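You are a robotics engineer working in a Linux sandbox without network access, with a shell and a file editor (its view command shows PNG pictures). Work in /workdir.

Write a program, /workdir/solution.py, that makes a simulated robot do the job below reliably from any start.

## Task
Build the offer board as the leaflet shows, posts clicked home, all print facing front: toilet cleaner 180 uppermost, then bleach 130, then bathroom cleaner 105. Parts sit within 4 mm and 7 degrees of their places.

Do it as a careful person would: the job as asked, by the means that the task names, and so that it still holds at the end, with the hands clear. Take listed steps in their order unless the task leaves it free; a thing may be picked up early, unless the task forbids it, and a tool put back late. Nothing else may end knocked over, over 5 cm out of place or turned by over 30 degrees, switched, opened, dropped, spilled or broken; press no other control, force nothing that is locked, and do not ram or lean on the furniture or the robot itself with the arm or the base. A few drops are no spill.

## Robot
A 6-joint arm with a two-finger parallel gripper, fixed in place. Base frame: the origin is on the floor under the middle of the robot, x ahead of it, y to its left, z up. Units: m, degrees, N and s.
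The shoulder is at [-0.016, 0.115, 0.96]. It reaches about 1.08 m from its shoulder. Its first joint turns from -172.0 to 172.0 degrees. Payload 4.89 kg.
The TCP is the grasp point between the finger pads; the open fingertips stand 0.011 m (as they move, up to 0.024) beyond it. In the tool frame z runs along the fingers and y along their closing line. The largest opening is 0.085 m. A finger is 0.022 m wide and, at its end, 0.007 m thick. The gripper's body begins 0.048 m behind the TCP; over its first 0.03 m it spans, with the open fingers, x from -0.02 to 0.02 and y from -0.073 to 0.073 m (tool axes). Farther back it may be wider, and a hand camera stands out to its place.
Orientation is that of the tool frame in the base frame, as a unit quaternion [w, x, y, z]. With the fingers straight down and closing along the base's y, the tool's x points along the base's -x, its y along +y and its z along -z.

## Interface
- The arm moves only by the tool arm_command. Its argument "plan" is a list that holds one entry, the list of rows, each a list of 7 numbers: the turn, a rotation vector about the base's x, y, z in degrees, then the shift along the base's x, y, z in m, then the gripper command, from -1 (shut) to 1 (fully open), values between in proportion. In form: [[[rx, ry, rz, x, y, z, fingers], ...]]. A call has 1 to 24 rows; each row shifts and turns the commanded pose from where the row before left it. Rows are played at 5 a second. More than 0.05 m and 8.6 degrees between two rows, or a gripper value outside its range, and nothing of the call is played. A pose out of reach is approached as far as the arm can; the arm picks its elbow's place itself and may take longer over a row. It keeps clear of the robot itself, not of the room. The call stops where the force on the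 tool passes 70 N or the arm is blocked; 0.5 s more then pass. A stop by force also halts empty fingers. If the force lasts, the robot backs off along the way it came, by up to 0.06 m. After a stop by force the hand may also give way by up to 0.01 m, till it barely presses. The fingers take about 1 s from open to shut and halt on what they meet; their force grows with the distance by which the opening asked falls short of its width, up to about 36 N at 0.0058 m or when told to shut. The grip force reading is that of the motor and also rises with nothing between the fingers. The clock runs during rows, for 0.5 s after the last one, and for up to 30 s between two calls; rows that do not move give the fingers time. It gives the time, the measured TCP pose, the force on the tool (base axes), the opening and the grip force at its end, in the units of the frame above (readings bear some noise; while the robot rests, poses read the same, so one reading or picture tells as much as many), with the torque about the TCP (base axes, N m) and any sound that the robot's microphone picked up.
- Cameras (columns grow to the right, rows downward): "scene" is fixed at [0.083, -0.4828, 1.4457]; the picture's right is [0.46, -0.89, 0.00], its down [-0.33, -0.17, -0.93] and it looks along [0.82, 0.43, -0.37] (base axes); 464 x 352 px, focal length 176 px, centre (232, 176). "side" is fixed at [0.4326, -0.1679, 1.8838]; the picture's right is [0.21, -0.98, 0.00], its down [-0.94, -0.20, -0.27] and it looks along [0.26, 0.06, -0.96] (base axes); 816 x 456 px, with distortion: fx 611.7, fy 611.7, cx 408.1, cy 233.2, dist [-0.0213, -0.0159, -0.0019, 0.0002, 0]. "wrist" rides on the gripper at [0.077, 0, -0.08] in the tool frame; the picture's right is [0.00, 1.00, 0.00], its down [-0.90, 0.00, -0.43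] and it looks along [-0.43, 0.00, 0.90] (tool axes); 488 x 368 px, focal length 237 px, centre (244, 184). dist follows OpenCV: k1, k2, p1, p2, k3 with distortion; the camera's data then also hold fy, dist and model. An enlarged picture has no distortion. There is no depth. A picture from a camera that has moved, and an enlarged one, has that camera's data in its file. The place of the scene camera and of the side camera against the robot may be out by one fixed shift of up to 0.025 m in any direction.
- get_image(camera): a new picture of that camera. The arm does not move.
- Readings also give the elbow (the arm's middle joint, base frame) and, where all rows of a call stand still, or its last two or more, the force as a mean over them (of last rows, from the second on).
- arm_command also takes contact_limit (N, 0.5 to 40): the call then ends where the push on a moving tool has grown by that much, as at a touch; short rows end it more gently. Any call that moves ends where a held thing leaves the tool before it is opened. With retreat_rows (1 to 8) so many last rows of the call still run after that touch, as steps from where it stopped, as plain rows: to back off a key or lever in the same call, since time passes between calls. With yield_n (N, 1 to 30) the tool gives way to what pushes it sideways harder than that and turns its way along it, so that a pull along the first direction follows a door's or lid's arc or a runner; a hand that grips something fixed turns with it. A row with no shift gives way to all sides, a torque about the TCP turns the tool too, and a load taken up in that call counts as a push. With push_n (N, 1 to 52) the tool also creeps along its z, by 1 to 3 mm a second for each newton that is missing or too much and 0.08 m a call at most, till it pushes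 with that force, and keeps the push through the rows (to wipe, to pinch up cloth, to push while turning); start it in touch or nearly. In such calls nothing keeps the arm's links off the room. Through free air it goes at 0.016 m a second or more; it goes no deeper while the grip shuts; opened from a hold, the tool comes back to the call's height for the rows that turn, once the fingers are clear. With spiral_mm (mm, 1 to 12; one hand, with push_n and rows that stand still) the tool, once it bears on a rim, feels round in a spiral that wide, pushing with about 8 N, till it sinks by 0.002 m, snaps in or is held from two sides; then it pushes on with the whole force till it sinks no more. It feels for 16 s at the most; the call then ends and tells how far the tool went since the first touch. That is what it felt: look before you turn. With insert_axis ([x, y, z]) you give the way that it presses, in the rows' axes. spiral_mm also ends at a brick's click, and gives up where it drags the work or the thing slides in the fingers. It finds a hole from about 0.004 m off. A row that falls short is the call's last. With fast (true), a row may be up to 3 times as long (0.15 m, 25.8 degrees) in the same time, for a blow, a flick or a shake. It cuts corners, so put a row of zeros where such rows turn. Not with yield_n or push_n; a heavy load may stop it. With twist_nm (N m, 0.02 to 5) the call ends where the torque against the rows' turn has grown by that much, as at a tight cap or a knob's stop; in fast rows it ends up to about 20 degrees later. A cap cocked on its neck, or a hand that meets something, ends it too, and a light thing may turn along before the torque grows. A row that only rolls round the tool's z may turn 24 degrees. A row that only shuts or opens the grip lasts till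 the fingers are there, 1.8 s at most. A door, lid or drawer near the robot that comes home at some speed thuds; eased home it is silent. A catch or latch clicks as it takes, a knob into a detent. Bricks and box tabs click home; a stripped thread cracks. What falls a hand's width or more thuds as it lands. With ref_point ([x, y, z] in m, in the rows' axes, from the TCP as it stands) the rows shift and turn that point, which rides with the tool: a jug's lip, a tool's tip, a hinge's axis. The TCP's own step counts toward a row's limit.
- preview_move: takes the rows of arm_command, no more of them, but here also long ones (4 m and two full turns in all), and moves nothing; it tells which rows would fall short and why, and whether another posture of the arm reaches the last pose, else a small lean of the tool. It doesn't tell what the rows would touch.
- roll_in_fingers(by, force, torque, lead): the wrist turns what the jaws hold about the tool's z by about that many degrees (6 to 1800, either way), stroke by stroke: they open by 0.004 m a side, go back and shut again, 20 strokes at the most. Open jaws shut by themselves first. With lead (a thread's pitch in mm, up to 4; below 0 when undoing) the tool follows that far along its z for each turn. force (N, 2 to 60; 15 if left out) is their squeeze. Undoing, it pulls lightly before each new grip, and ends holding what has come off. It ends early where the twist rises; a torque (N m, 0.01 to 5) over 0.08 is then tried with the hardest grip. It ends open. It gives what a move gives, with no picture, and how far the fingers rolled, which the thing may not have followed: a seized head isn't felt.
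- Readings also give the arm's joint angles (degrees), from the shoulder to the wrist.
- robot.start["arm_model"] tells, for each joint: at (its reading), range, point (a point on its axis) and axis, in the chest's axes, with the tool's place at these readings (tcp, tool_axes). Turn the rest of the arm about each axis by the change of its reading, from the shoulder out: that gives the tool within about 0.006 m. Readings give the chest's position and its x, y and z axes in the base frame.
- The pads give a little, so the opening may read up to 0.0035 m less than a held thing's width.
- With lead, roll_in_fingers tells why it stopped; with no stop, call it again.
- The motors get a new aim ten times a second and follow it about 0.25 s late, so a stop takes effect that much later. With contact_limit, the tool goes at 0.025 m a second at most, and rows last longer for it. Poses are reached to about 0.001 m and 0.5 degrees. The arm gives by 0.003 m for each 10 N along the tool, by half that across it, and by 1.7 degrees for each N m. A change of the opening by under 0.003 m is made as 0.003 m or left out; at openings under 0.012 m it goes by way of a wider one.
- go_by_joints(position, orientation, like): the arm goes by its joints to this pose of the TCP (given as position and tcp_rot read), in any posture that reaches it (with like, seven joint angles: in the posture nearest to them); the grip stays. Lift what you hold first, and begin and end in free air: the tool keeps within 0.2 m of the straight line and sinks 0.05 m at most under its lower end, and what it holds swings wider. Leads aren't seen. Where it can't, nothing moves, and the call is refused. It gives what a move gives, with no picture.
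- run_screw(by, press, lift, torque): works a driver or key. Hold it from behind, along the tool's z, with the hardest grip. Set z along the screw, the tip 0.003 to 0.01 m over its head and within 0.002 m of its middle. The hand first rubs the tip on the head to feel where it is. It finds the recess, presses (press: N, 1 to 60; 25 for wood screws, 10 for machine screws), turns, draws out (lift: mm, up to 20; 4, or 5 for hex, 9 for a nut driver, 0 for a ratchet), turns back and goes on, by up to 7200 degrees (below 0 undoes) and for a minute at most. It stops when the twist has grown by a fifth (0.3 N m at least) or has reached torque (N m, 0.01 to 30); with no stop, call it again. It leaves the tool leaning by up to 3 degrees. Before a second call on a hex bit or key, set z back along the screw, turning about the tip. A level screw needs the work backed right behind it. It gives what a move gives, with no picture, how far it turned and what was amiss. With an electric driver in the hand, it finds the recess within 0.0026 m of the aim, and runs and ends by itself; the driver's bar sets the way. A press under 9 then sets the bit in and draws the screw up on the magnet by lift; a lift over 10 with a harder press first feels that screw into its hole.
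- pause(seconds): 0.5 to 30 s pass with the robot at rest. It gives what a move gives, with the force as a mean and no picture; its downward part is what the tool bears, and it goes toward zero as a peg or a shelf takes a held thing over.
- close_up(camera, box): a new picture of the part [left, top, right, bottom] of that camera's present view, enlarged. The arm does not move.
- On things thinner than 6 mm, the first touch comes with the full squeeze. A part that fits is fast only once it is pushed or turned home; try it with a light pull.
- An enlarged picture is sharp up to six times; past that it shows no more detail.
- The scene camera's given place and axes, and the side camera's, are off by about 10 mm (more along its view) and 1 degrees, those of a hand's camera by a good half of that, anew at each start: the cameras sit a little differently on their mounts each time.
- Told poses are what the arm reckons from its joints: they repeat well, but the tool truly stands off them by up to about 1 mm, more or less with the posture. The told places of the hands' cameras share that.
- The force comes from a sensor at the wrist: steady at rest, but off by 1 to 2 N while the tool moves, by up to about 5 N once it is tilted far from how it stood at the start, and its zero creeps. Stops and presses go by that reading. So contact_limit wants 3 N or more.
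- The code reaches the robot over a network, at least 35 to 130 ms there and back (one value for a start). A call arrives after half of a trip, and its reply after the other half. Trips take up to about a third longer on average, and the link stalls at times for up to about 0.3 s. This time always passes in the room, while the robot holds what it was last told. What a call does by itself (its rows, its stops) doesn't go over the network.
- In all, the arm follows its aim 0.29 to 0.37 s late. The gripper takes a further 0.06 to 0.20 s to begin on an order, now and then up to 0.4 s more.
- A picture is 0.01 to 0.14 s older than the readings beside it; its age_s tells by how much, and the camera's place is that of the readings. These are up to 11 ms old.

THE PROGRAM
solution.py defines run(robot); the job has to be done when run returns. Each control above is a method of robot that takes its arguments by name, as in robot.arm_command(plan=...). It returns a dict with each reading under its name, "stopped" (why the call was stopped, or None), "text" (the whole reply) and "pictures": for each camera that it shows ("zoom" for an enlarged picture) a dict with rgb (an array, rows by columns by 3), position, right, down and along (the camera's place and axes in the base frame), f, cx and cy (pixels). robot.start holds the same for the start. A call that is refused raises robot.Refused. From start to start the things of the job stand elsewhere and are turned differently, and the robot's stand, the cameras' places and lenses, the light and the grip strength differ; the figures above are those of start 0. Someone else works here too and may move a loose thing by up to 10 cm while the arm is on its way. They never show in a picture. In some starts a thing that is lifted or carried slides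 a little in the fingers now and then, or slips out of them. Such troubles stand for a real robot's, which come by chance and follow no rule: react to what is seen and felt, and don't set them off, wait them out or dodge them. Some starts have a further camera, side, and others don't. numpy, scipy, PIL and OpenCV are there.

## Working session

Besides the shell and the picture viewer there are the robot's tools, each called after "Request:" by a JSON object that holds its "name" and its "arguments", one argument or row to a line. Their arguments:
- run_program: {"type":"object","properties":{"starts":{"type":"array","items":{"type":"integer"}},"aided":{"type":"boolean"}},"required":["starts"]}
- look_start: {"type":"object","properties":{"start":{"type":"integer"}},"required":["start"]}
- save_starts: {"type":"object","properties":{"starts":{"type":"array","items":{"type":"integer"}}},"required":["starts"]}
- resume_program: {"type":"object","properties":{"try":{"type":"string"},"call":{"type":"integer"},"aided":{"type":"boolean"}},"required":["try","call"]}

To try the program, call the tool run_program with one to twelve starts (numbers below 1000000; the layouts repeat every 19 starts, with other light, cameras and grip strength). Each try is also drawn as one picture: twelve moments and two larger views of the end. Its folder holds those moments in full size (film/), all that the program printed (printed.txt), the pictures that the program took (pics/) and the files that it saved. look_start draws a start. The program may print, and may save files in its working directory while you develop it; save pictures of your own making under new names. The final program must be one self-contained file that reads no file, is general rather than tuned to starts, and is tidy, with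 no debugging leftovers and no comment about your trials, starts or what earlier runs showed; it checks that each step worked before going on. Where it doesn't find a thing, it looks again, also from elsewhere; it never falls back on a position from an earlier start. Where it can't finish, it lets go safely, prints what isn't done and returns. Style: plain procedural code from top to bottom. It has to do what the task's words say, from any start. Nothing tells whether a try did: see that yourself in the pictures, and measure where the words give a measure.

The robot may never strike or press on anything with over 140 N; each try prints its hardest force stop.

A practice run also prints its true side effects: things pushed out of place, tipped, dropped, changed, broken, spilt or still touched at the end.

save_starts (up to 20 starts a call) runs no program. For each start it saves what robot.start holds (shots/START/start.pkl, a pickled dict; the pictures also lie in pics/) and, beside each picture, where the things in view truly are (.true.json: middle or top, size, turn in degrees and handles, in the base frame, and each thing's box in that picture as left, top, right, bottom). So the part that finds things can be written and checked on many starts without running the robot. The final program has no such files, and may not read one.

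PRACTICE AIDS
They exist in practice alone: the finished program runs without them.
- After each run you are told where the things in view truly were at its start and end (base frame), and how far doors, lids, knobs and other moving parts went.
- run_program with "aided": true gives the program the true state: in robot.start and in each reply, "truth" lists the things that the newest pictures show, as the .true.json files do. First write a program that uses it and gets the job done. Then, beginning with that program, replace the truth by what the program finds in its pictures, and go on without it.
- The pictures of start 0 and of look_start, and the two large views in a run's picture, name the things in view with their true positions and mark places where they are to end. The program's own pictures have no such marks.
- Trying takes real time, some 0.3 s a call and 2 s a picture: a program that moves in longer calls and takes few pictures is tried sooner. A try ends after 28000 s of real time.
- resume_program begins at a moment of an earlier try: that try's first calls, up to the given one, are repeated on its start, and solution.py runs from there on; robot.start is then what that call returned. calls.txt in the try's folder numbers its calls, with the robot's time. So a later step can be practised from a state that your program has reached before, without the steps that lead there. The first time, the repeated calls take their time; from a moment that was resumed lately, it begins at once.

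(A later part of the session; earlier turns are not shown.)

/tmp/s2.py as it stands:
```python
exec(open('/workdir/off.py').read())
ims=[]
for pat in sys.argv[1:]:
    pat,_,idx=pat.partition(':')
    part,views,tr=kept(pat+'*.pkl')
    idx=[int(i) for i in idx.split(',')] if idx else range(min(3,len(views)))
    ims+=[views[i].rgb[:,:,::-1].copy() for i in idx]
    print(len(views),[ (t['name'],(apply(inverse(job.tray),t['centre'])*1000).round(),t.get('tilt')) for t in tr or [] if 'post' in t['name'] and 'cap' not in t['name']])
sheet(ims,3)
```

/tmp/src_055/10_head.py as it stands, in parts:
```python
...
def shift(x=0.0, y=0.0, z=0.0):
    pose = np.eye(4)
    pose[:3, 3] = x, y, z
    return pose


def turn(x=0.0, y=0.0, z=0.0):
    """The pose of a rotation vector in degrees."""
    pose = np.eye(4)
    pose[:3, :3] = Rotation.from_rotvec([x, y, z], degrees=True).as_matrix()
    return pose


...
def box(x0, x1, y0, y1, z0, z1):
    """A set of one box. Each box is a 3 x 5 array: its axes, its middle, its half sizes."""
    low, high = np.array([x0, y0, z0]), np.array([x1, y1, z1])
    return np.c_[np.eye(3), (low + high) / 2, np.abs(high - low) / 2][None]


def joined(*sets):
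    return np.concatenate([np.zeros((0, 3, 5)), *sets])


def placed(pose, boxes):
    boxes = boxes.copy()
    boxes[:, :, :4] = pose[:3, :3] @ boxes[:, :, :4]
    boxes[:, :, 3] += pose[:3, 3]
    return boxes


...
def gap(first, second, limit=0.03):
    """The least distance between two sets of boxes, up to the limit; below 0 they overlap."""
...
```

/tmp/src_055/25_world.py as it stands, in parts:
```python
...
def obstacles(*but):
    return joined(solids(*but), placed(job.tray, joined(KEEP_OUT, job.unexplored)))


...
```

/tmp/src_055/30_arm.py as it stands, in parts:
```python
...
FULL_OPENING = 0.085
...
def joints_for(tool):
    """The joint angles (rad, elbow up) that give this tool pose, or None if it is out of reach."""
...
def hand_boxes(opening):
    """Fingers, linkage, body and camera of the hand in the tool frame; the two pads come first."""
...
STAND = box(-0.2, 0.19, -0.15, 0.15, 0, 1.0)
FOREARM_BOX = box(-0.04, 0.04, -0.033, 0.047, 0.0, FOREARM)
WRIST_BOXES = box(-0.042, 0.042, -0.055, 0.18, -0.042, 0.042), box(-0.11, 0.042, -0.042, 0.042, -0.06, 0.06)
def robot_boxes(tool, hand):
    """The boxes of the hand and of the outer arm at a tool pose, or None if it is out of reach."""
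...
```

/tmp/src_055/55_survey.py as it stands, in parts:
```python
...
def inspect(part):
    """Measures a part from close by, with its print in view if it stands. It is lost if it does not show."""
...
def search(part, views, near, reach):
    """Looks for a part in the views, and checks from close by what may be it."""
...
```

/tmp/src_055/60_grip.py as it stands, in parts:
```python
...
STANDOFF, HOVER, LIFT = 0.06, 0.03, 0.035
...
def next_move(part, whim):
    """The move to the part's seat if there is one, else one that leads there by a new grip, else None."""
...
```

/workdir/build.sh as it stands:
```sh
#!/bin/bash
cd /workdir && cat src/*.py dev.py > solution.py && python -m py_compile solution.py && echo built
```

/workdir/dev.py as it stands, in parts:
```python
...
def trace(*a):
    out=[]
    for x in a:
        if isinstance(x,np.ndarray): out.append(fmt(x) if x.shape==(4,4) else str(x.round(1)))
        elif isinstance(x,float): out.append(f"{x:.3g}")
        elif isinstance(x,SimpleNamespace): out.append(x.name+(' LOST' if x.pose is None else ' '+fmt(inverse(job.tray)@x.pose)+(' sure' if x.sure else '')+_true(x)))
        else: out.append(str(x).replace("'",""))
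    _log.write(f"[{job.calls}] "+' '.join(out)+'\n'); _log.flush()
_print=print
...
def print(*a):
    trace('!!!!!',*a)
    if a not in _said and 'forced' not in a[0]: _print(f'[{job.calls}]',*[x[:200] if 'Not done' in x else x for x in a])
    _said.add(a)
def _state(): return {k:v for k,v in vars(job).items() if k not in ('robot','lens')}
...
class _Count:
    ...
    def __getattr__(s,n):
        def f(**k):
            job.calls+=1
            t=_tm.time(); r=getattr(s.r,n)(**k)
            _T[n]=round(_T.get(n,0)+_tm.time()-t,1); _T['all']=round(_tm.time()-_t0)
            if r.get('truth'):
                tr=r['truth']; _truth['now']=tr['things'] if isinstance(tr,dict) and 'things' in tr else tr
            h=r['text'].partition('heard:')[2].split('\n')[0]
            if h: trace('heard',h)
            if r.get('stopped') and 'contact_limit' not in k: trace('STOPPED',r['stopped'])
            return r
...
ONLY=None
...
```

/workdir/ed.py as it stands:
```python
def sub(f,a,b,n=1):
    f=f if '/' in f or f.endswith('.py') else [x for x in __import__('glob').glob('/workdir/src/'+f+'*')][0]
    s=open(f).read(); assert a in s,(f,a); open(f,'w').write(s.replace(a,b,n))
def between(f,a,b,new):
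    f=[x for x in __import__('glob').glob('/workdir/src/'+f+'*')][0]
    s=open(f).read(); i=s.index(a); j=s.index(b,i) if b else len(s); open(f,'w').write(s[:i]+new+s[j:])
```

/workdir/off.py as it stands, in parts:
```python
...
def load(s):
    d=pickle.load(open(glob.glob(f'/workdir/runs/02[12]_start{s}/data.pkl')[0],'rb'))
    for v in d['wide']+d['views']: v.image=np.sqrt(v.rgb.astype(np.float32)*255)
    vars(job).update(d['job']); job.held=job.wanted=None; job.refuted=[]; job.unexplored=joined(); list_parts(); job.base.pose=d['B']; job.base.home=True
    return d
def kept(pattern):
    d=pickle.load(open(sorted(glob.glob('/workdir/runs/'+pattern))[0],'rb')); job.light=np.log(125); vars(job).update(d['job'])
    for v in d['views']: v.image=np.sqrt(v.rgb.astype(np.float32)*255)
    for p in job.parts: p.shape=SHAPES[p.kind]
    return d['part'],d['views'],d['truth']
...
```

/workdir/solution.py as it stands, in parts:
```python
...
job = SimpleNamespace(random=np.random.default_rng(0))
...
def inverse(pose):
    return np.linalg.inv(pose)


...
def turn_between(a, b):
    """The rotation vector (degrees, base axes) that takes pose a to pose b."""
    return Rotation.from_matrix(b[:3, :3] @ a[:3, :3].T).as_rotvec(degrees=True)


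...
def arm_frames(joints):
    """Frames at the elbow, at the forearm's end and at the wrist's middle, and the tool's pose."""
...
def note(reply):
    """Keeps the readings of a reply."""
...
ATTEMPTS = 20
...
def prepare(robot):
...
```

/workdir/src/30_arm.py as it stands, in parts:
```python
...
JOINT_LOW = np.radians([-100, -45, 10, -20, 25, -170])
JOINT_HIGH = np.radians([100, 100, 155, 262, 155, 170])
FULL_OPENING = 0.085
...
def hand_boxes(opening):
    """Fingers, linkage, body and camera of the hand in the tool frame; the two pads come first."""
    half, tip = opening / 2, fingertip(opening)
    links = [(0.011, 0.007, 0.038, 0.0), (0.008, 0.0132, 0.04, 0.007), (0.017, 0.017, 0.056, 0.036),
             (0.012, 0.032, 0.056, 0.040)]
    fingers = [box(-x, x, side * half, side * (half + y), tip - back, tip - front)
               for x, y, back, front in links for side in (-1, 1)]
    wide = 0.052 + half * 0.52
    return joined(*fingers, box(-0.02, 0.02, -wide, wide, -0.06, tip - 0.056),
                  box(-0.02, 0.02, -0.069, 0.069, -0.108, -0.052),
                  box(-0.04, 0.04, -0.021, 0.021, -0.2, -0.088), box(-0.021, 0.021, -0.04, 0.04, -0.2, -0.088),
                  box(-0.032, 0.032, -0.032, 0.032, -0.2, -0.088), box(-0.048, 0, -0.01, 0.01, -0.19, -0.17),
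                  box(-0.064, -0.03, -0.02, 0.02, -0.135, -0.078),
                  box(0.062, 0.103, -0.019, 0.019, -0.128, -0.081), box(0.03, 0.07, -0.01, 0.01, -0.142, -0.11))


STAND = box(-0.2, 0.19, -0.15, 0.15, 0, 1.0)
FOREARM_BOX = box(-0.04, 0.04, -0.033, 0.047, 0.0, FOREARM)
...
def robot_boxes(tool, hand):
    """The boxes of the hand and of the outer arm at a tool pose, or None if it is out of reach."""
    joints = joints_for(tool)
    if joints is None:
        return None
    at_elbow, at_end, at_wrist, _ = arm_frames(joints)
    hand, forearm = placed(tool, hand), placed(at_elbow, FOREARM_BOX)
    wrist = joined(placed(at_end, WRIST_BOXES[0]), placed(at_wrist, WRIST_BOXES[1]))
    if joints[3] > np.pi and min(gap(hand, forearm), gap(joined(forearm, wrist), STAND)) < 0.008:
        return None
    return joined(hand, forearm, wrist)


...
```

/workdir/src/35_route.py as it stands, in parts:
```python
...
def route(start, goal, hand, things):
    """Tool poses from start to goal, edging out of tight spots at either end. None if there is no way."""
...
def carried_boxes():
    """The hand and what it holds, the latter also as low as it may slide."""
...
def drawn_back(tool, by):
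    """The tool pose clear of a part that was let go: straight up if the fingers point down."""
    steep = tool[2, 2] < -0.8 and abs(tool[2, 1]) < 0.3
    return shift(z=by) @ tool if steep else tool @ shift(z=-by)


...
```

```bash
cd /workdir && cp /tmp/final_A.py solution.py && for s in 130 131 132 133 134 135 136 137 138 140; do echo -n "$s:$(grep -cE 'DROPPED|slipped' runs/055_start$s/log.txt) "; done; echo; for s in 130 140; do echo == $s; grep -E "DROPPED|inspected .* post|move .* post|!!!|find [a-z]+ post" runs/055_start$s/log.txt | grep -v "cap" | sed -E 's/  */ /g; s/\[ /[/g' | tail -n +3| cut -c1-150 | head -14; done
```

```text
130:1 131:4 132:7 133:8 134:13 135:6 136:5 137:9 138:7 140:1 
== 130
[48] move left post [60.5 -225.3 -20. ][-0.1 -0.2 0.6] sure 0.00305 [0. 0. 206.7][0. 180. 0.] to final
[55] DROPPED at 6 of 18 [54. -70.9 154. ]
[55] !!!!! left post: forced drop
[64] find left post [0.23/0.01/1, 0.17/-0.00/-2, 0.49/0.50/26, 0.49/0.50/23, 0.48/0.52/24, 0.50/0.49/22, 0.45/0.25/25, 0.44/0.28/24, 0.50/0.50/24, 0.4
[71] find left post [0.22/-0.08/3, 0.28/0.16/8, 0.28/0.17/8, 0.28/0.15/8, 0.16/0.06/-4, 0.41/0.11/17, 0.48/0.11/23, 0.41/0.12/13, 0.45/0.11/16]
[71] inspected left post [-185.1 146.3 -26.3][76.5 46.3 -53.4] sure
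[78] find left post [0.24/0.09/7, 0.33/0.11/26, 0.34/0.14/23, 0.33/0.13/23, 0.33/0.09/24, 0.36/0.16/20, 0.34/0.14/25, 0.32/0.15/17, 0.35/0.14/22]
[78] inspected left post LOST
[78] find left post [0.49/0.50/25, 0.48/0.52/25, 0.48/0.52/25, 0.52/0.43/22, 0.44/0.30/23, 0.41/0.30/31, 0.39/0.31/25, 0.41/0.29/21]
[85] find left post [0.22/-0.07/2, 0.28/0.17/9, 0.29/0.16/8, 0.28/0.16/8, 0.28/0.16/8, 0.44/0.10/22, 0.47/0.11/19, 0.29/0.14/12, 0.44/0.10/15]
[85] inspected left post LOST
[85] find left post [0.39/0.31/13, 0.50/0.50/22, 0.47/0.49/25, 0.48/0.51/25, 0.48/0.45/23, 0.44/0.37/19, 0.42/0.30/22, 0.42/0.29/15]
[98] find left post [0.16/-0.08/-3, 0.15/-0.01/-5, 0.27/0.43/3, 0.23/0.35/1, 0.16/-0.11/-2, 0.28/0.10/2, 0.46/0.29/14, 0.42/0.25/12, 0.49/0.41/11, 0.3
[105] find left post [0.12/-0.05/-8, 0.30/0.43/7, 0.32/0.44/10, 0.29/0.43/7, 0.32/0.43/9, 0.30/0.39/10, 0.30/0.40/9, 0.33/0.43/12, 0.29/0.39/9]
== 140
[72] find left post [0.60/0.19/37]
[93] move left post [59.7 -225. -19. ][-0.1 0.1 1.4] sure 0.00125 [-0. 0. 206.7][0. -180. 0.] to final
[122] move right post [58.7 -319.4 -20. ][0.2 0.3 -1.5] sure 0.00492 [0. 0. 206.7][0. 180. 0.] to final
[129] DROPPED at 4 of 13 [45.4 -229.3 146.6]
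[129] !!!!! right post: forced drop
[138] find right post [0.18/-0.07/-2, 0.26/-0.02/6, 0.19/-0.10/-1, 0.35/0.32/8, 0.30/-0.14/12, 0.19/0.06/-1, 0.18/0.12/-2, 0.46/0.00/9, 0.45/0.20/13, 
[151] find right post [0.19/-0.05/-1, 0.48/-0.12/17, 0.13/-0.00/-9, 0.36/-0.31/8, 0.34/-0.02/6, 0.17/-0.13/-1, 0.17/-0.13/-2, 0.20/0.30/-0, 0.46/0.39/
[170] find right post [0.18/0.01/-2, 0.23/-0.08/3, 0.19/-0.09/-1, 0.42/0.39/25, 0.36/0.37/21, 0.41/0.38/21, 0.42/0.37/22, 0.21/0.28/1, 0.38/0.30/10, 0
[170] !!!!! right post: it is nowhere to be seen
[178] find right post [0.15/-0.06/-3, 0.26/-0.01/6, 0.19/-0.11/-1, 0.35/0.30/8, 0.45/0.22/16, 0.30/-0.14/10, 0.30/-0.14/10, 0.21/-0.07/0, 0.37/0.12/9,
[191] find right post [0.18/-0.04/-2, 0.44/-0.11/15, 0.12/-0.01/-9, 0.21/-0.29/1, 0.33/-0.30/6, 0.26/0.30/2, 0.29/0.05/4, 0.42/0.41/11, 0.41/0.06/12, 
[210] find right post [0.19/0.02/-1, 0.23/-0.08/3, 0.19/-0.09/-1, 0.44/0.33/21, 0.41/0.36/20, 0.43/0.35/22, 0.36/0.37/21, 0.26/0.34/4, 0.37/0.35/13, 0
[210] !!!!! right post: it is nowhere to be seen
```

```bash
cd /workdir && for s in 133 138; do echo == $s; n=$(grep -n "arm was stopped" runs/055_start$s/log.txt | head -1 | cut -d: -f1); sed -n "$((n-32)),$((n+8))p" runs/055_start$s/log.txt | grep -vE "settle|press|\] find|\] seen|=====|down|in hand|parent|gripped|before" | sed -E 's/ for the [a-z]+( cleaner)?//; s/  */ /g; s/\[ /[/g' | cut -c1-190; grep -c "arm was stopped" runs/055_start$s/log.txt; done
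```

```text
== 133
[614] inspected figure 0 [-91.1 19.4 -9. ][90. 0.4 0.4] sure err[0. 1. -0.] tilt 90/90
[614] move figure 0 [-91.1 19.4 -9. ][90. 0.4 0.4] sure err[0. 1. -0.] tilt 90/90 9.5 [-3.9 14.7 20. ][-15.7 119.3 -119.3] to [-140. -95. -9.][69.3 -69.3 -69.3]
[625] seated [-0.1 -0.1 0.1][-0.3 0. -0. ]
[634] inspected figure 0 [-140.8 -94.2 -9. ][69.1 -69.6 -69.6] sure err[-0. -0. -0.] tilt 90/90
[634] move figure 0 [-140.8 -94.2 -9. ][69.1 -69.6 -69.6] sure err[-0. -0. -0.] tilt 90/90 2.35 [0. 14.6 42.4][90.7 -90.7 52.4] to [-117. -185. -20.][0. 0. 0.]
[652] seated [-0.8 0.1 -0.2][0. 0.1 0.2]
[656] !!!!! figure 0: the arm was stopped on its way
[658] !!!!! figure 0: the arm was stopped on its way
[660] !!!!! figure 0: the arm was stopped on its way
[662] !!!!! figure 0: the arm was stopped on its way
[664] !!!!! figure 0: the arm was stopped on its way
18
== 138
[304] inspected figure 3 [-156.6 -61.9 -20. ][-39.8 -83.5 -39.8] sure err[0. -0. -1.] tilt 90/90
[304] move figure 3 [-156.6 -61.9 -20. ][-39.8 -83.5 -39.8] sure err[0. -0. -1.] tilt 90/90 10.4 [19.2 -13.1 20. ][29.6 -110.4 -110.4] to [-60. 205. -9.][-69.3 -69.3 69.3]
[321] seated [-0.2 1.3 0.2][0.4 -0.2 -0.1]
[330] inspected figure 3 [-59.8 204.9 -9. ][-68.3 -70.8 70.8] sure err[-1. 1. -1.] tilt 90/90
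[330] move figure 3 [-59.8 204.9 -9. ][-68.3 -70.8 70.8] sure err[-1. 1. -1.] tilt 90/90 3.17 [0. -14.6 38.4][-90.7 -90.7 -52.4] to [-117. -185. -20.][0. 0. 180.]
[345] seated [-0.1 0.4 0.3][0.4 0.1 -0.3]
[349] !!!!! figure 3: the arm was stopped on its way
[351] !!!!! figure 3: the arm was stopped on its way
[353] !!!!! figure 3: the arm was stopped on its way
[355] !!!!! figure 3: the arm was stopped on its way
[357] !!!!! figure 3: the arm was stopped on its way
18
```

```bash
cd /workdir && awk -F'[][]' '$2>=345 && $2<=352' runs/055_start138/log.txt | cut -c1-220; awk -F'[][]' '$2>=380 && $2<=392' runs/055_start138/log.txt | cut -c1-200 | head -12; sed -n '344,353p;380,390p' runs/055_start138/calls.txt | tr '\n' ';'
```

```text
[345] seated [-0.1  0.4  0.3][ 0.4  0.1 -0.3]
[347] ===== figure 3 for the bleach [-116.9 -185.4  -19.7][ -0.1   0.7 179.8] err[ 0. -1. -0.] tilt 0/0
[349] !!!!! figure 3 for the bleach: the arm was stopped on its way
[350] ===== figure 3 for the bleach [-116.9 -185.4  -19.7][ -0.1   0.7 179.8] err[ 0. -1. -0.] tilt 0/0
[351] !!!!! figure 3 for the bleach: the arm was stopped on its way
[352] ===== figure 3 for the bleach [-116.9 -185.4  -19.7][ -0.1   0.7 179.8] err[ 0. -1. -0.] tilt 0/0
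[380] ===== figure 3 for the bleach [-116.9 -185.4  -19.7][ -0.1   0.7 179.8] err[ 0. -1. -0.] tilt 0/0
[381] !!!!! figure 3 for the bleach: the arm was stopped on its way
[382] !!!!! GIVEN UP figure 3 for the bleach [-116.9 -185.4  -19.7][ -0.1   0.7 179.8] err[ 0. -1. -0.] tilt 0/0
[382] ===== figure 0 for the bleach [ -69.3 -243.1  -19.7][-0.1 -0.2  0.3] sure err[-0.  0. -0.] tilt 0/0
[382] move figure 0 for the bleach [ -69.3 -243.1  -19.7][-0.1 -0.2  0.3] sure err[-0.  0. -0.] tilt 0/0 1.25 [ 0.   7.1 49.3][113.4 113.4 -25.1] to final
[383] !!!!! figure 0 for the bleach: the arm was stopped on its way
[384] ===== figure 0 for the bleach [ -69.3 -243.1  -19.7][-0.1 -0.2  0.3] err[-0.  0. -0.] tilt 0/0
[392] find figure 0 for the bleach [0.71/0.89/32, 0.71/0.89/32, 0.38/0.77/16, 0.33/0.47/7, 0.34/0.49/6, 0.22/0.27/0, 0.71/0.82/30, 0.71/0.82/30, 0.71/0.82/29, 0.37/0.56/7]
[392] inspected figure 0 for the bleach [ -69.2 -242.9  -19.8][0.  0.2 0. ] sure err[ 0.  0. -0.] tilt 0/0
[392] move figure 0 for the bleach [ -69.2 -242.9  -19.8][0.  0.2 0. ] sure err[ 0.  0. -0.] tilt 0/0 1.3 [-0.   7.1 49.3][113.4 113.4 -25.1] to final
344 874.7 s arm_command;345 876.0 s arm_command;346 878.3 s arm_command;347 881.6 s arm_command;348 885.4 s arm_command;349 886.5 s arm_command;350 887.6 s arm_command;351 889.9 s arm_command;352 891.0 s arm_command;353 892.7 s arm_command;380 930.1 s arm_command;381 931.8 s arm_command;382 932.9 s arm_command;383 934.8 s arm_command;384 935.9 s arm_command;385 941.5 s arm_command;386 943.4 s arm_command;387 943.5 s close_up;388 948.0 s arm_command;389 948.1 s close_up;390 953.7 s arm_command;
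```

```bash
cd /workdir && python - <<'EOF'
s=open('dev.py').read()
s=s.replace("            h=r['text'].partition('heard:')","            if r.get('stopped'): _truth['stop']=(job.calls,r['stopped'],r['text'][:260].replace('\\n',' '),r['force'],r.get('joint angles'))\n            h=r['text'].partition('heard:')")
s=s.replace("    trace('!!!!!',*a)\n","    trace('!!!!!',*a)\n    if _truth.get('stop',[0])[0]==job.calls: trace('stop:',*_truth['stop'][1:],inverse(job.tray)@job.tool)\n")
open('dev.py','w').write(s)
EOF
./build.sh; echo "RESUME=['055_start138/k0330_inspect.pkl']; ONLY=True; ATTEMPTS=4" >> solution.py
```

```text
built
```

Request:
{"name": "resume_program", "arguments": {
  "try": "055_start138",
  "call": 330,
  "aided": true
}}

```text
start 138: the program ran to its end; ended at 915 s after 32 calls; force stops 0; side effects: none; picture: runs/056_start138/film.png
truly, at the start (base frame, m): orange offer panel middle [0.672, 0.183, 0.774], turned -90.0 degrees; figure one tile middle [0.645, -0.345, 0.771], turned -90.0 degrees; figure zero tile middle [0.693, -0.403, 0.771], turned -90.0 degrees; figure five tile middle [0.597, -0.461, 0.771], turned -90.0 degrees; blue offer panel middle [0.75, 0.183, 0.774], turned -90.0 degrees; figure one tile middle [0.597, -0.287, 0.771], turned -90.0 degrees; figure three tile middle [0.645, -0.461, 0.771], turned -90.0 degrees; figure zero tile middle [0.693, -0.345, 0.771], turned -90.0 degrees; teal offer panel middle [0.583, 0.146, 0.774], turned 82.0 degrees; figure one tile middle [0.693, -0.461, 0.771], turned -90.0 degrees; figure eight tile middle [0.597, -0.403, 0.771], turned -90.0 degrees; figure zero tile middle [0.645, -0.287, 0.771], turned -90.0 degrees; yellow header panel middle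 [0.842, 0.183, 0.777], turned -90.0 degrees; post cap middle [0.578, -0.009, 0.757], turned 58.0 degrees; post cap middle [0.669, -0.2, 0.757], turned -115.0 degrees; red star middle [0.612, -0.102, 0.788], turned -90.0 degrees
truly, at the end (base frame, m): orange offer panel middle [0.75, -0.103, 0.796], turned -90.0 degrees; figure one tile middle [0.742, -0.103, 0.844], turned -90.0 degrees; figure zero tile middle [0.693, -0.403, 0.771], turned -90.0 degrees; figure five tile middle [0.742, -0.173, 0.794], turned -90.0 degrees; blue offer panel middle [0.749, -0.101, 0.846], turned -90.0 degrees; figure one tile middle [0.742, -0.105, 0.794], turned -90.0 degrees; figure three tile middle [0.645, -0.286, 0.771], turned 90.0 degrees; figure zero tile middle [0.693, -0.345, 0.771], turned -90.0 degrees; teal offer panel middle [0.583, 0.146, 0.774], turned 82.0 degrees; figure one tile middle [0.693, -0.461, 0.771], turned -90.0 degrees; figure eight tile middle [0.597, -0.403, 0.771], turned -90.0 degrees; figure zero tile middle [0.74, -0.139, 0.794], turned -90.0 degrees; yellow header panel middle [0.842, 0.183, 0.777], turned -90.0 degrees; post cap middle [0.578, -0.009, 0.757], turned 58.0 degrees; post cap middle [0.669, -0.2, 0.757], turned -115.0 degrees; red star middle [0.612, -0.102, 0.788], turned -90.0 degrees
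055_start138/k0330_inspect.pkl
[356] figure 3 for the bleach: the arm was stopped on its way
RESULT False
{'arm_command': 61.6, 'all': 706, 'close_up': 1.8, 'get_image': 0.4}
```

```bash
cd /workdir; grep -E "stop|move|RESULT" runs/056_start138/log.txt | sed -E 's/ for the [a-z]+( cleaner)?//; s/  */ /g; s/\[ /[/g' | cut -c1-600; cp /tmp/final_A.py solution.py
```

```text
[337] move figure 3 [-59.7 204.9 -9. ][-68.4 -70.7 70.7] sure err[-1. 1. -1.] tilt 90/90 2.95 [0. -14.6 42.4][-90.7 -90.7 -52.4] to [-117. -185. -20.][0. 0. 180.]
[356] !!!!! figure 3: the arm was stopped on its way
[358] !!!!! figure 3: the arm was stopped on its way
[360] !!!!! figure 3: the arm was stopped on its way
[361] !!!!! RESULT False figure 3 [-117. -185.3 -19.4][-0. -0.6 -179.9] err[0. -1. -0.] tilt 0/0
```

```bash
cd /workdir && sed -i "s/if r.get('stopped'): _truth\['stop'\]=(job.calls,r\['stopped'\],r\['text'\]\[:260\]/if r.get('stopped') or 'out of reach' in r['text']: _truth['stop']=(job.calls,r['stopped'],r['text'][:420]/" dev.py && ./build.sh; echo "RESUME=['055_start138/k0330_inspect.pkl']; ONLY=True; ATTEMPTS=3" >> solution.py
```

```text
built
```

Request:
{"name": "resume_program", "arguments": {
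  "try": "055_start138",
  "call": 330
}}

```text
start 138: the program ran to its end; ended at 1018 s after 67 calls; force stops 0; side effects: none; picture: runs/057_start138/film.png
truly, at the start (base frame, m): orange offer panel middle [0.672, 0.183, 0.774], turned -90.0 degrees; figure one tile middle [0.645, -0.345, 0.771], turned -90.0 degrees; figure zero tile middle [0.693, -0.403, 0.771], turned -90.0 degrees; figure five tile middle [0.597, -0.461, 0.771], turned -90.0 degrees; blue offer panel middle [0.75, 0.183, 0.774], turned -90.0 degrees; figure one tile middle [0.597, -0.287, 0.771], turned -90.0 degrees; figure three tile middle [0.645, -0.461, 0.771], turned -90.0 degrees; figure zero tile middle [0.693, -0.345, 0.771], turned -90.0 degrees; teal offer panel middle [0.583, 0.146, 0.774], turned 82.0 degrees; figure one tile middle [0.693, -0.461, 0.771], turned -90.0 degrees; figure eight tile middle [0.597, -0.403, 0.771], turned -90.0 degrees; figure zero tile middle [0.645, -0.287, 0.771], turned -90.0 degrees; yellow header panel middle [0.842, 0.183, 0.777], turned -90.0 degrees; post cap middle [0.578, -0.009, 0.757], turned 58.0 degrees; post cap middle [0.669, -0.2, 0.757], turned -115.0 degrees; red star middle [0.612, -0.102, 0.788], turned -90.0 degrees
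truly, at the end (base frame, m): orange offer panel middle [0.75, -0.103, 0.796], turned -90.0 degrees; figure one tile middle [0.744, -0.103, 0.844], turned -90.0 degrees; figure zero tile middle [0.693, -0.403, 0.771], turned -90.0 degrees; figure five tile middle [0.742, -0.173, 0.794], turned -90.0 degrees; blue offer panel middle [0.749, -0.102, 0.846], turned -90.0 degrees; figure one tile middle [0.742, -0.105, 0.794], turned -90.0 degrees; figure three tile middle [0.742, -0.137, 0.844], turned -90.0 degrees; figure zero tile middle [0.693, -0.345, 0.771], turned -90.0 degrees; teal offer panel middle [0.583, 0.146, 0.774], turned 82.0 degrees; figure one tile middle [0.693, -0.461, 0.771], turned -90.0 degrees; figure eight tile middle [0.597, -0.403, 0.771], turned -90.0 degrees; figure zero tile middle [0.74, -0.139, 0.794], turned -90.0 degrees; yellow header panel middle [0.842, 0.183, 0.777], turned -90.0 degrees; post cap middle [0.578, -0.009, 0.757], turned 58.0 degrees; post cap middle [0.669, -0.2, 0.757], turned -115.0 degrees; red star middle [0.612, -0.102, 0.788], turned -90.0 degrees
055_start138/k0330_inspect.pkl
[342] figure 3 for the bleach: it slipped out of the fingers
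RESULT False
{'arm_command': 132.5, 'all': 161, 'close_up': 7.3, 'get_image': 0.4}
```

```bash
cd /workdir; grep -E "stop|RESULT" runs/057_start138/log.txt | sed -E 's/ for the [a-z]+( cleaner)?//; s/  */ /g; s/\[ /[/g' | cut -c1-700; cp /tmp/final_A.py solution.py
```

```text
[342] stop: stopped in row 8: the held thing left the tool; the commanded pose is now the measured one t: 875.6 position: [0.6631, 0.1022, 0.8103] tcp_rot: [0.254, -0.012, 0.967, -0.002] force: [0.2, -0.3, 0.8] wrist_torque: [0.01, 0.07, 0.0] grip_width: 0.0 gripper_force: 35.0 joint angles: [-3.9, 30.9, 0.0, 123.2, 183.4, 87.9, -4.8] elbow: [0.278, -0.0078, 1.3249] joints allow a turn about the tools z of: [180.0, -170.0] chest position: [0.0, 0.0001, 0.9599] chest axes: [[1.0, 0.0, 0.0], [0.0, 1.0, 0.0], [0.0, 0.0, [0.2, -0.3, 0.8] [-3.9, 30.9, 0.0, 123.2, 183.4, 87.9, -4.8] [-98.9 203.9 39.9][-1.8 150.6 -0.3]
[396] !!!!! RESULT False figure 3 [-19.9 -35.5 52.8][-0.2 -1.1 0.1] sure
```

```bash
cd /workdir && cat > /tmp/r2.py <<'EOF'
exec(open('/workdir/off.py').read())
np.set_printoptions(precision=1)
for run,k,yaw,g in(('055_start138','k0330',180,shift(0,-.0146,.0384)@turn(-90.7,-90.7,-52.4)),('055_start133','k0634',0,shift(0,.0146,.0424)@turn(90.7,-90.7,52.4))):
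    part,views,tr=kept(f'{run}/{k}_inspect.pkl'); job.held=None
    part.pose=job.tray@shift(-.117,-.185,-.02)@turn(z=yaw)
    job.aim=job.tool=drawn_back(part.pose@g,STANDOFF); job.opening=0.031; job.asked_opening=FULL_OPENING
    print('tool z',job.tool[:3,2]*100,'x',job.tool[:3,0]*100,np.degrees(joints_for(job.tool)))
    def travel(goal):
        path=route(job.aim,goal,carried_boxes(),obstacles())
        for p in path[:6]+path[-1:]: print('  ',np.degrees(joints_for(p)),p[:3,3]*1000)
        raise Setback
    try: inspect(part)
    except Setback: pass
EOF
python /tmp/r2.py; python -c "
import pickle;d=pickle.load(open('/workdir/shots/0/start.pkl','rb'));print([(j['range']) for j in d['arm_model']['joints']] if 'joints' in d['arm_model'] else d['arm_model'])" | cut -c1-600
```

```text
tool z [  0.1 -86.6 -49.9] x [  0.  -49.9  86.6] [ -14.3   46.3  107.9  177.5  147.1 -117. ]
   [ -14.3   43.3  108.3  174.8  147.1 -117. ] [ 645.2 -220.1  843.2]
   [ -14.3   40.2  108.5  172.   147.1 -117. ] [ 645.2 -220.1  867.7]
   [ -14.3   37.3  108.5  169.   147.1 -117. ] [ 645.2 -220.1  892.1]
   [ -14.3   34.5  108.3  166.   147.1 -117. ] [ 645.2 -220.1  916.5]
   [ -14.3   31.8  107.9  162.8  147.1 -117. ] [ 645.2 -220.1  941. ]
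   [ -14.3   29.2  107.2  159.6  147.1 -117. ] [ 645.2 -220.1  965.4]
   [-34.3  36.3  78.3 103.8  97.3 146.4] [ 664.6 -286.8  884.8]
tool z [  0.1 -86.6 -49.9] x [  0.1 -49.9  86.6] [ -14.2   45.8  108.   176.9  147.1 -117. ]
   [ -14.2   43.2  108.3  174.8  147.1 -117. ] [ 645.5 -219.5  843.3]
   [ -14.2   40.8  108.5  172.5  147.1 -117. ] [ 645.5 -219.5  863.3]
   [ -14.2   38.4  108.5  170.1  147.1 -117. ] [ 645.5 -219.5  883.3]
   [ -14.2   36.   108.4  167.6  147.1 -117. ] [ 645.5 -219.5  903.3]
   [ -14.2   36.   108.4  167.6  147.1 -117. ] [ 645.5 -219.5  903.3]
   [ -14.7   35.7  108.4  167.   145.9 -115.6] [ 645.6 -222.5  901.3]
   [-42.6  22.4 106.8 138.8  81.2 -41.9] [ 620.7 -283.3  886.5]
{'at': [33.5, 0.49, 0.0, 101.6, 102.09, 90.02, 33.52], 'range': [[-170.0, 170.0], [-95.0, 112.0], [0.0, 0.0], [2.0, 164.0], [-66.0, 273.0], [-170.0, 170.0], [-175.0, 175.0]], 'point': [[0.06, 0.0, 0.0], [-0.0162, 0.1151, 0.0], [-0.0162, 0.1151, 0.0], [0.0592, 0.0079, 0.425], [0.3788, 0.2194, 0.3429], [0.3087, 0.3253, 0.3429], [0.3921, 0.3805, 0.2429]], 'axis': [[0.0, 0.0, 1.0], [-0.5519, 0.8339, 0.0], [0.0, 0.0, 0.0], [-0.5519, 0.8339, 0.0], [0.5519, -0.8339, 0.0], [-0.8339, -0.5519, 0.0], [0.0001, -0.0003, -1.0]], 'slides': [False, False, False, False, False, False, False], 'tcp': [0.3921, 0.
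```

```bash
cd /workdir && ./build.sh; cat >> solution.py <<'EOF'
RESUME=['055_start138/k0330_inspect.pkl']; ONLY=True; ATTEMPTS=2
_build=build
def build():
    job.held=None; job.aim=job.tool; job.asked_opening=job.opening
    job.wanted.pose=job.tray@shift(-.117,-.185,-.02)@turn(z=180)
    _build()
EOF
```

```text
built
```

Request:
{"name": "resume_program", "arguments": {
  "try": "055_start138",
  "call": 347
}}

```text
start 138: the program ran to its end; ended at 892 s after 6 calls; force stops 0; side effects: none; picture: runs/058_start138/film.png
truly, at the start (base frame, m): orange offer panel middle [0.672, 0.183, 0.774], turned -90.0 degrees; figure one tile middle [0.645, -0.345, 0.771], turned -90.0 degrees; figure zero tile middle [0.693, -0.403, 0.771], turned -90.0 degrees; figure five tile middle [0.597, -0.461, 0.771], turned -90.0 degrees; blue offer panel middle [0.75, 0.183, 0.774], turned -90.0 degrees; figure one tile middle [0.597, -0.287, 0.771], turned -90.0 degrees; figure three tile middle [0.645, -0.461, 0.771], turned -90.0 degrees; figure zero tile middle [0.693, -0.345, 0.771], turned -90.0 degrees; teal offer panel middle [0.583, 0.146, 0.774], turned 82.0 degrees; figure one tile middle [0.693, -0.461, 0.771], turned -90.0 degrees; figure eight tile middle [0.597, -0.403, 0.771], turned -90.0 degrees; figure zero tile middle [0.645, -0.287, 0.771], turned -90.0 degrees; yellow header panel middle [0.842, 0.183, 0.777], turned -90.0 degrees; post cap middle [0.578, -0.009, 0.757], turned 58.0 degrees; post cap middle [0.669, -0.2, 0.757], turned -115.0 degrees; red star middle [0.612, -0.102, 0.788], turned -90.0 degrees
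truly, at the end (base frame, m): orange offer panel middle [0.75, -0.103, 0.796], turned -90.0 degrees; figure one tile middle [0.742, -0.103, 0.844], turned -90.0 degrees; figure zero tile middle [0.693, -0.403, 0.771], turned -90.0 degrees; figure five tile middle [0.742, -0.173, 0.794], turned -90.0 degrees; blue offer panel middle [0.749, -0.101, 0.846], turned -90.0 degrees; figure one tile middle [0.742, -0.105, 0.794], turned -90.0 degrees; figure three tile middle [0.645, -0.286, 0.771], turned 90.0 degrees; figure zero tile middle [0.693, -0.345, 0.771], turned -90.0 degrees; teal offer panel middle [0.583, 0.146, 0.774], turned 82.0 degrees; figure one tile middle [0.693, -0.461, 0.771], turned -90.0 degrees; figure eight tile middle [0.597, -0.403, 0.771], turned -90.0 degrees; figure zero tile middle [0.74, -0.139, 0.794], turned -90.0 degrees; yellow header panel middle [0.842, 0.183, 0.777], turned -90.0 degrees; post cap middle [0.578, -0.009, 0.757], turned 58.0 degrees; post cap middle [0.669, -0.2, 0.757], turned -115.0 degrees; red star middle [0.612, -0.102, 0.788], turned -90.0 degrees
055_start138/k0330_inspect.pkl
[332] figure 3 for the bleach: the arm was stopped on its way
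RESULT False
{'arm_command': 5.0, 'all': 43, 'get_image': 0.4}
```

```bash
cd /workdir; grep -E "stop|RESULT" runs/058_start138/log.txt | sed -E 's/ for the [a-z]+( cleaner)?//; s/  */ /g; s/\[ /[/g' | cut -c1-700; cp /tmp/final_A.py solution.py
```

```text
[332] !!!!! figure 3: the arm was stopped on its way
[332] stop: None t: 886.9 position: [0.6454, -0.2197, 0.8969] tcp_rot: [0.355, 0.615, -0.611, 0.35] force: [-0.6, -1.5, 1.4] wrist_torque: [0.27, -0.07, 0.0] grip_width: 0.0852 gripper_force: 0.1 joint angles: [-14.2, 36.6, 0.0, 108.4, 167.6, 147.0, -117.0] elbow: [0.3068, -0.056, 1.301] out of reach, approached as far as the arm can: row 2 (row 2: the arm would meet the robots body; short by 0.024 m and 0.0 degrees) joints allow a [-0.6, -1.5, 1.4] [-14.2, 36.6, 0.0, 108.4, 167.6, 147.0, -117.0] [-116.8 -118. 126.5][91. -90.5 51.8]
[334] !!!!! figure 3: the arm was stopped on its way
[334] stop: None t: 890.6 position: [0.6453, -0.2195, 0.9587] tcp_rot: [0.354, 0.615, -0.611, 0.35] force: [-0.4, -1.7, 1.2] wrist_torque: [0.27, -0.07, -0.02] grip_width: 0.0852 gripper_force: 0.0 joint angles: [-14.2, 29.8, 0.0, 107.3, 159.7, 147.0, -117.0] elbow: [0.2661, -0.045, 1.329] out of reach, approached as far as the arm can: row 4 (row 4: the arm would meet the robots body; short by 0.021 m and 0.0 degrees) joints allow [-0.4, -1.7, 1.2] [-14.2, 29.8, 0.0, 107.3, 159.7, 147.0, -117.0] [-116.9 -117.8 188.3][91.1 -90.5 51.8]
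[335] !!!!! RESULT False figure 3 [-117. -185. -20.][0. 0. 180.]
```

```bash
cd /workdir && ./build.sh && cat >> solution.py <<'EOF'
def run(robot):
    import re
    job.calls=0; prepare(robot); r=np.random.default_rng(1); j0=joints_for(job.tool); out=[]
    n=0
    while n<500:
        j=np.radians([r.uniform(-50,40),r.uniform(-10,70),r.uniform(50,150),r.uniform(60,255),r.choice([r.uniform(25,155),r.uniform(115,155)]),r.uniform(-170,170)])
        T=arm_frames(j)[3]
        if not(0.76<T[2,3]<1.1 and 0.35<T[0,3]<1.0 and T[2,2]<0.05) or joints_for(T) is None: continue
        n+=1
        js=[j0+s*(j-j0) for s in 1-np.linspace(1,0,25)**1.5]
        Ts=[arm_frames(q)[3] for q in js]; Ts[0]=job.tool
        rows=[[*turn_between(a,b).tolist(),*(b[:3,3]-a[:3,3]).tolist(),1.0] for a,b in zip(Ts,Ts[1:])]
        try: t=robot.preview_move(plan=[rows])['text']
        except robot.Refused as e: t='REFUSED '+str(e)
        out.append((js,t))
    _pk.dump(out,open('prev.pkl','wb')); _print(out[0][1][:300])
EOF
```

```text
built
```

Request:
{"name": "resume_program", "arguments": {
  "try": "053_start120",
  "call": 0
}}

```text
refused: call: 1 to 645 in that try
```

```bash
cd /workdir; cp /tmp/final_A.py solution.py; ls runs | tail -2; python - <<'EOF'
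import pickle,glob,re,collections
o=pickle.load(open(sorted(glob.glob('/workdir/runs/*/prev.pkl'))[-1],'rb'))
print(collections.Counter(re.sub(r'[-\d., ]+',' ',t)[:130] for _,t in o).most_common(6))
print([t for _,t in o if 'body' in t][0][:500])
EOF
```

```text
057_start138
058_start138Traceback (most recent call last):
  File "<stdin>", line 2, in <module>
IndexError: list index out of range
```

```bash
cd /workdir && ./build.sh && cat > /tmp/prev_tail.py <<'EOF'
def run(robot):
    job.calls=0; job.held=None; job.clicked=False; note(robot.start); r=np.random.default_rng(1); j0=joints_for(job.tool); out=[]
    n=0
    while n<500:
        j=np.radians([r.uniform(-50,40),r.uniform(-10,70),r.uniform(50,150),r.uniform(60,255),r.choice([r.uniform(25,155),r.uniform(115,155)]),r.uniform(-170,170)])
        T=arm_frames(j)[3]
        if not(0.76<T[2,3]<1.1 and 0.35<T[0,3]<1.0 and T[2,2]<0.05) or joints_for(T) is None: continue
        n+=1
        js=[j0+s*(j-j0) for s in 1-np.linspace(1,0,25)**1.5]
        Ts=[arm_frames(q)[3] for q in js]; Ts[0]=job.tool
        rows=[[*turn_between(a,b).tolist(),*(b[:3,3]-a[:3,3]).tolist(),1.0] for a,b in zip(Ts,Ts[1:])]
        try: t=robot.preview_move(plan=[rows])['text']
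        except robot.Refused as e: t='REFUSED '+str(e)
        out.append((js,t))
    _pk.dump(out,open('prev.pkl','wb'))
EOF
cat /tmp/prev_tail.py >> solution.py
```

```text
built
```

Request:
{"name": "resume_program", "arguments": {
  "try": "053_start120",
  "call": 1
}}

```text
start 120: the program ran to its end; ended at 29 s after 500 calls; force stops 0; side effects: none; picture: runs/059_start120/film.png
truly, at the start (base frame, m): orange offer panel middle [0.622, 0.283, 0.774], turned -90.0 degrees; figure one tile middle [0.595, -0.245, 0.771], turned -90.0 degrees; figure zero tile middle [0.643, -0.303, 0.771], turned -90.0 degrees; figure five tile middle [0.547, -0.361, 0.771], turned -90.0 degrees; blue offer panel middle [0.7, 0.283, 0.774], turned -90.0 degrees; figure one tile middle [0.547, -0.187, 0.771], turned -90.0 degrees; figure three tile middle [0.595, -0.361, 0.771], turned -90.0 degrees; figure zero tile middle [0.643, -0.245, 0.771], turned -90.0 degrees; teal offer panel middle [0.525, 0.331, 0.774], turned 85.0 degrees; figure one tile middle [0.643, -0.361, 0.771], turned -90.0 degrees; figure eight tile middle [0.547, -0.303, 0.771], turned -90.0 degrees; figure zero tile middle [0.595, -0.187, 0.771], turned -90.0 degrees; yellow header panel middle [0.792, 0.283, 0.777], turned -90.0 degrees; post cap middle [0.792, 0.09, 0.757], turned 159.0 degrees; post cap middle [0.601, -0.128, 0.757], turned 148.0 degrees; red star middle [0.562, -0.002, 0.788], turned -90.0 degrees
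truly, at the end (base frame, m): orange offer panel middle [0.622, 0.283, 0.774], turned -90.0 degrees; figure one tile middle [0.595, -0.245, 0.771], turned -90.0 degrees; figure zero tile middle [0.643, -0.303, 0.771], turned -90.0 degrees; figure five tile middle [0.547, -0.361, 0.771], turned -90.0 degrees; blue offer panel middle [0.7, 0.283, 0.774], turned -90.0 degrees; figure one tile middle [0.547, -0.187, 0.771], turned -90.0 degrees; figure three tile middle [0.595, -0.361, 0.771], turned -90.0 degrees; figure zero tile middle [0.643, -0.245, 0.771], turned -90.0 degrees; teal offer panel middle [0.525, 0.331, 0.774], turned 85.0 degrees; figure one tile middle [0.643, -0.361, 0.771], turned -90.0 degrees; figure eight tile middle [0.547, -0.303, 0.771], turned -90.0 degrees; figure zero tile middle [0.595, -0.187, 0.771], turned -90.0 degrees; yellow header panel middle [0.792, 0.283, 0.777], turned -90.0 degrees; post cap middle [0.792, 0.09, 0.757], turned 159.0 degrees; post cap middle [0.601, -0.128, 0.757], turned 148.0 degrees; red star middle [0.562, -0.002, 0.788], turned -90.0 degrees
```

```bash
cd /workdir; cp /tmp/final_A.py solution.py; python - <<'EOF'
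import pickle,glob,re,collections
o=pickle.load(open(sorted(glob.glob('/workdir/runs/*/prev.pkl'))[-1],'rb'))
print(collections.Counter(re.sub(r'[-\d., ]+',' ',t)[:110] for _,t in o).most_common(4))
print([t for _,t in o if 'body' in t][0][:500])
EOF
```

```text
[('every row is in reach', 491), ("would fall short: row (row : the arm would meet the robot's body; short by m and degrees; no clear posture rea", 9)]
would fall short: row 20, 21, 22, 23, 24 (row 20: the arm would meet the robot's body; short by 0.007 m and 1.0 degrees; no clear posture reaches the last pose from here; it does with the tool turned by [9.0, 9.0, -8.0] degrees about the base axes)
```

```bash
cd /workdir && cat > /tmp/q1.py <<'EOF'
exec(open('/workdir/off.py').read())
import re
np.set_printoptions(precision=0)
o=pickle.load(open(sorted(glob.glob('/workdir/runs/*/prev.pkl'))[-1],'rb'))
H=hand_boxes(0.085)
def g(j):
    e,a,w,T=arm_frames(j); fa=placed(e,FOREARM_BOX); wr=joined(placed(a,WRIST_BOXES[0]),placed(w,WRIST_BOXES[1]))
    return gap(placed(T,H),fa,0.1),gap(placed(T,H[-2:]),wr[:1],0.1),gap(joined(fa,wr),STAND,0.1)
ok=[]
for js,t in o:
    if 'body' in t:
        k=int(re.search(r'\(row (\d+)',t).group(1))
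        print(np.degrees(js[k]),np.array(g(js[k]))*1000,np.array(g(js[k-1]))*1000,'model says',robot_boxes(arm_frames(js[k])[3],H) is not None)
    else: ok.append((g(js[-1]),np.degrees(js[-1])))
for i in (0,1):
  print('ok, least gaps',i)
  for a,j in sorted(ok,key=lambda x:x[0][i])[:5]: print('  ',j,np.array(a)*1000)
print(np.array(g(np.radians([-14.2,36.6,108.4,167.6,147,-117])))*1000,np.array(g(np.radians([-14.2,29.8,107.3,159.7,147,-117])))*1000)
EOF
python /tmp/q1.py
```

```text
[ 18.  16. 104. 129. 147.  40.] [ 56.  35. 100.] [ 59.  35. 100.] model says True
[-24.  -2. 137. 176. 151.  38.] [26. 28. 97.] [ 30.  29. 100.] model says True
[ 32.  42. 101. 130. 148.  79.] [ 56.  49. 100.] [ 56.  49. 100.] model says True
[  9.  12. 109.  84. 150.  74.] [ 31.  48. 100.] [ 33.  48. 100.] model says True
[  1.  20. 123. 214. 153.  84.] [ 14.  48. 100.] [ 17.  48. 100.] model says True
[-13.  37. 128. 171. 148.  75.] [ 32.  49. 100.] [ 34.  49. 100.] model says True
[  13.   57.   76.   71.  150. -129.] [ 21.  69. 100.] [ 21.  69. 100.] model says True
[  11.   38.  126.  195.  150. -107.] [ 20.  57. 100.] [ 25.  56. 100.] model says True
[  15.   59.   82.  212.  153. -118.] [ 10.  63. 100.] [ 11.  62. 100.] model says True
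ok, least gaps 0
   [-19.  35. 118. 216. 153. -45.] [-30. -28. 100.]
   [  3.  26. 129. 229. 152. -70.] [-29.   4. 100.]
   [-29.  52. 121. 228. 149. -77.] [-20.  16. 100.]
   [  7.  36. 140. 234. 146. -26.] [-17. -31.  70.]
   [-26.  68.  98. 245. 151. -14.] [-16. -24. 100.]
ok, least gaps 1
   [-34.  18. 100. 106. 155. -23.] [  6. -44. 100.]
   [-34.  43.  94. 123. 155. -19.] [  9. -40. 100.]
   [ 21.  21. 135. 159. 150. -33.] [  3. -39.  94.]
   [-35.  16. 117. 126. 151. -24.] [ 13. -39. 100.]
   [ 33.  36. 114. 189. 149. -25.] [  6. -34. 100.]
[ 39.  63. 100.] [ 42.  63. 100.]
```

```bash
cd /workdir && cat > /tmp/t3.py <<'EOF'
exec(open('ed.py').read())
sub('30',"JOINT_HIGH = np.radians([100, 100, 155, 262, 155, 170])","JOINT_HIGH = np.radians([100, 100, 155, 262, 143, 170])")
sub('30','''    return joined(hand, forearm, wrist)
''','''    if joints[4] > np.radians(120) and gap(placed(tool, CAMERA_BOXES), joined(forearm, wrist[:1])) < 0:
        return None
    return joined(hand, forearm, wrist)
''')
sub('30','''                  box(-0.064, -0.03, -0.02, 0.02, -0.135, -0.078),
                  box(0.062, 0.103, -0.019, 0.019, -0.128, -0.081), box(0.03, 0.07, -0.01, 0.01, -0.142, -0.11))
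''','''                  box(-0.064, -0.03, -0.02, 0.02, -0.135, -0.078), CAMERA_BOXES)
''')
sub('30','''STAND = box(''','''CAMERA_BOXES = joined(box(0.062, 0.103, -0.019, 0.019, -0.128, -0.081), box(0.03, 0.07, -0.01, 0.01, -0.142, -0.11))
STAND = box(''')
EOF
cat > /tmp/p3.py <<'EOF'
exec(open('/workdir/off.py').read())
import re
out={}
for f in sorted(glob.glob('/workdir/runs/055*/log.txt')):
    run=f.split('/')[-2]
    for l in open(f):
        m=re.match(r'\[(\d+)\] inspected .* \[([^\]]*)\]\[([^\]]*)\] sure.* tilt (\d+)/',l)
        if m and int(m.group(4))>20 and int(m.group(1))>100:
            part,views,tr=kept(f'{run}/k{int(m.group(1)):04d}_inspect.pkl'); job.held=None
            if part is not job.wanted: continue
            part.pose=job.tray@shift(*np.array(m.group(2).split(),float)/1000)@turn(*np.array(m.group(3).split(),float))
            mv=next_move(part,0); out[run,m.group(1),part.kind]=mv and (round(float(mv.cost),1),mv.place.final)
pickle.dump(out,open(sys.argv[1],'wb')); print(len(out))
EOF
(timeout 560 python /tmp/p3.py /tmp/pa.pkl &) ; sleep 8; python /tmp/t3.py; timeout 550 python /tmp/p3.py /tmp/pb.pkl; sleep 5; python -c "
import pickle;a=pickle.load(open('/tmp/pa.pkl','rb'));b=pickle.load(open('/tmp/pb.pkl','rb'))
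for k in a:
    if a[k]!=b[k]: print(k,a[k],b[k])"
```

```text
62
62
('055_start133', '282', 'tile') (7.9, False) (8.1, False)
('055_start133', '310', 'tile') (3.8, False) (6.7, False)
('055_start133', '634', 'tile') (2.5, False) (6.5, False)
('055_start136', '529', 'tile') (3.4, True) (3.9, True)
('055_start138', '330', 'tile') (3.5, False) (7.1, False)
```

```bash
cd /workdir && ls runs/055_start130/k0[01]*{inspect,search}* runs/055_start140/k01*{inspect,search}* | sed 's/runs.055_start//' | tr '\n' ' '; python /tmp/s2.py 055_start130/k0078_insp 055_start140/k0138_search | cut -c1-200
```

```text
130/k0041_inspect.pkl 130/k0048_inspect.pkl 130/k0064_search.pkl 130/k0071_inspect.pkl 130/k0078_inspect.pkl 130/k0085_inspect.pkl 130/k0098_search.pkl 130/k0105_inspect.pkl 130/k0107_inspect.pkl 130/k0109_inspect.pkl 130/k0129_search.pkl 130/k0136_inspect.pkl 130/k0143_inspect.pkl 130/k0151_search.pkl 130/k0164_search.pkl 130/k0171_inspect.pkl 130/k0191_search.pkl 140/k0138_search.pkl 140/k0151_search.pkl 140/k0170_search.pkl 140/k0178_search.pkl 140/k0191_search.pkl 6 []
3 []ls: cannot access 'runs/055_start140/k01*inspect*': No such file or directory
```

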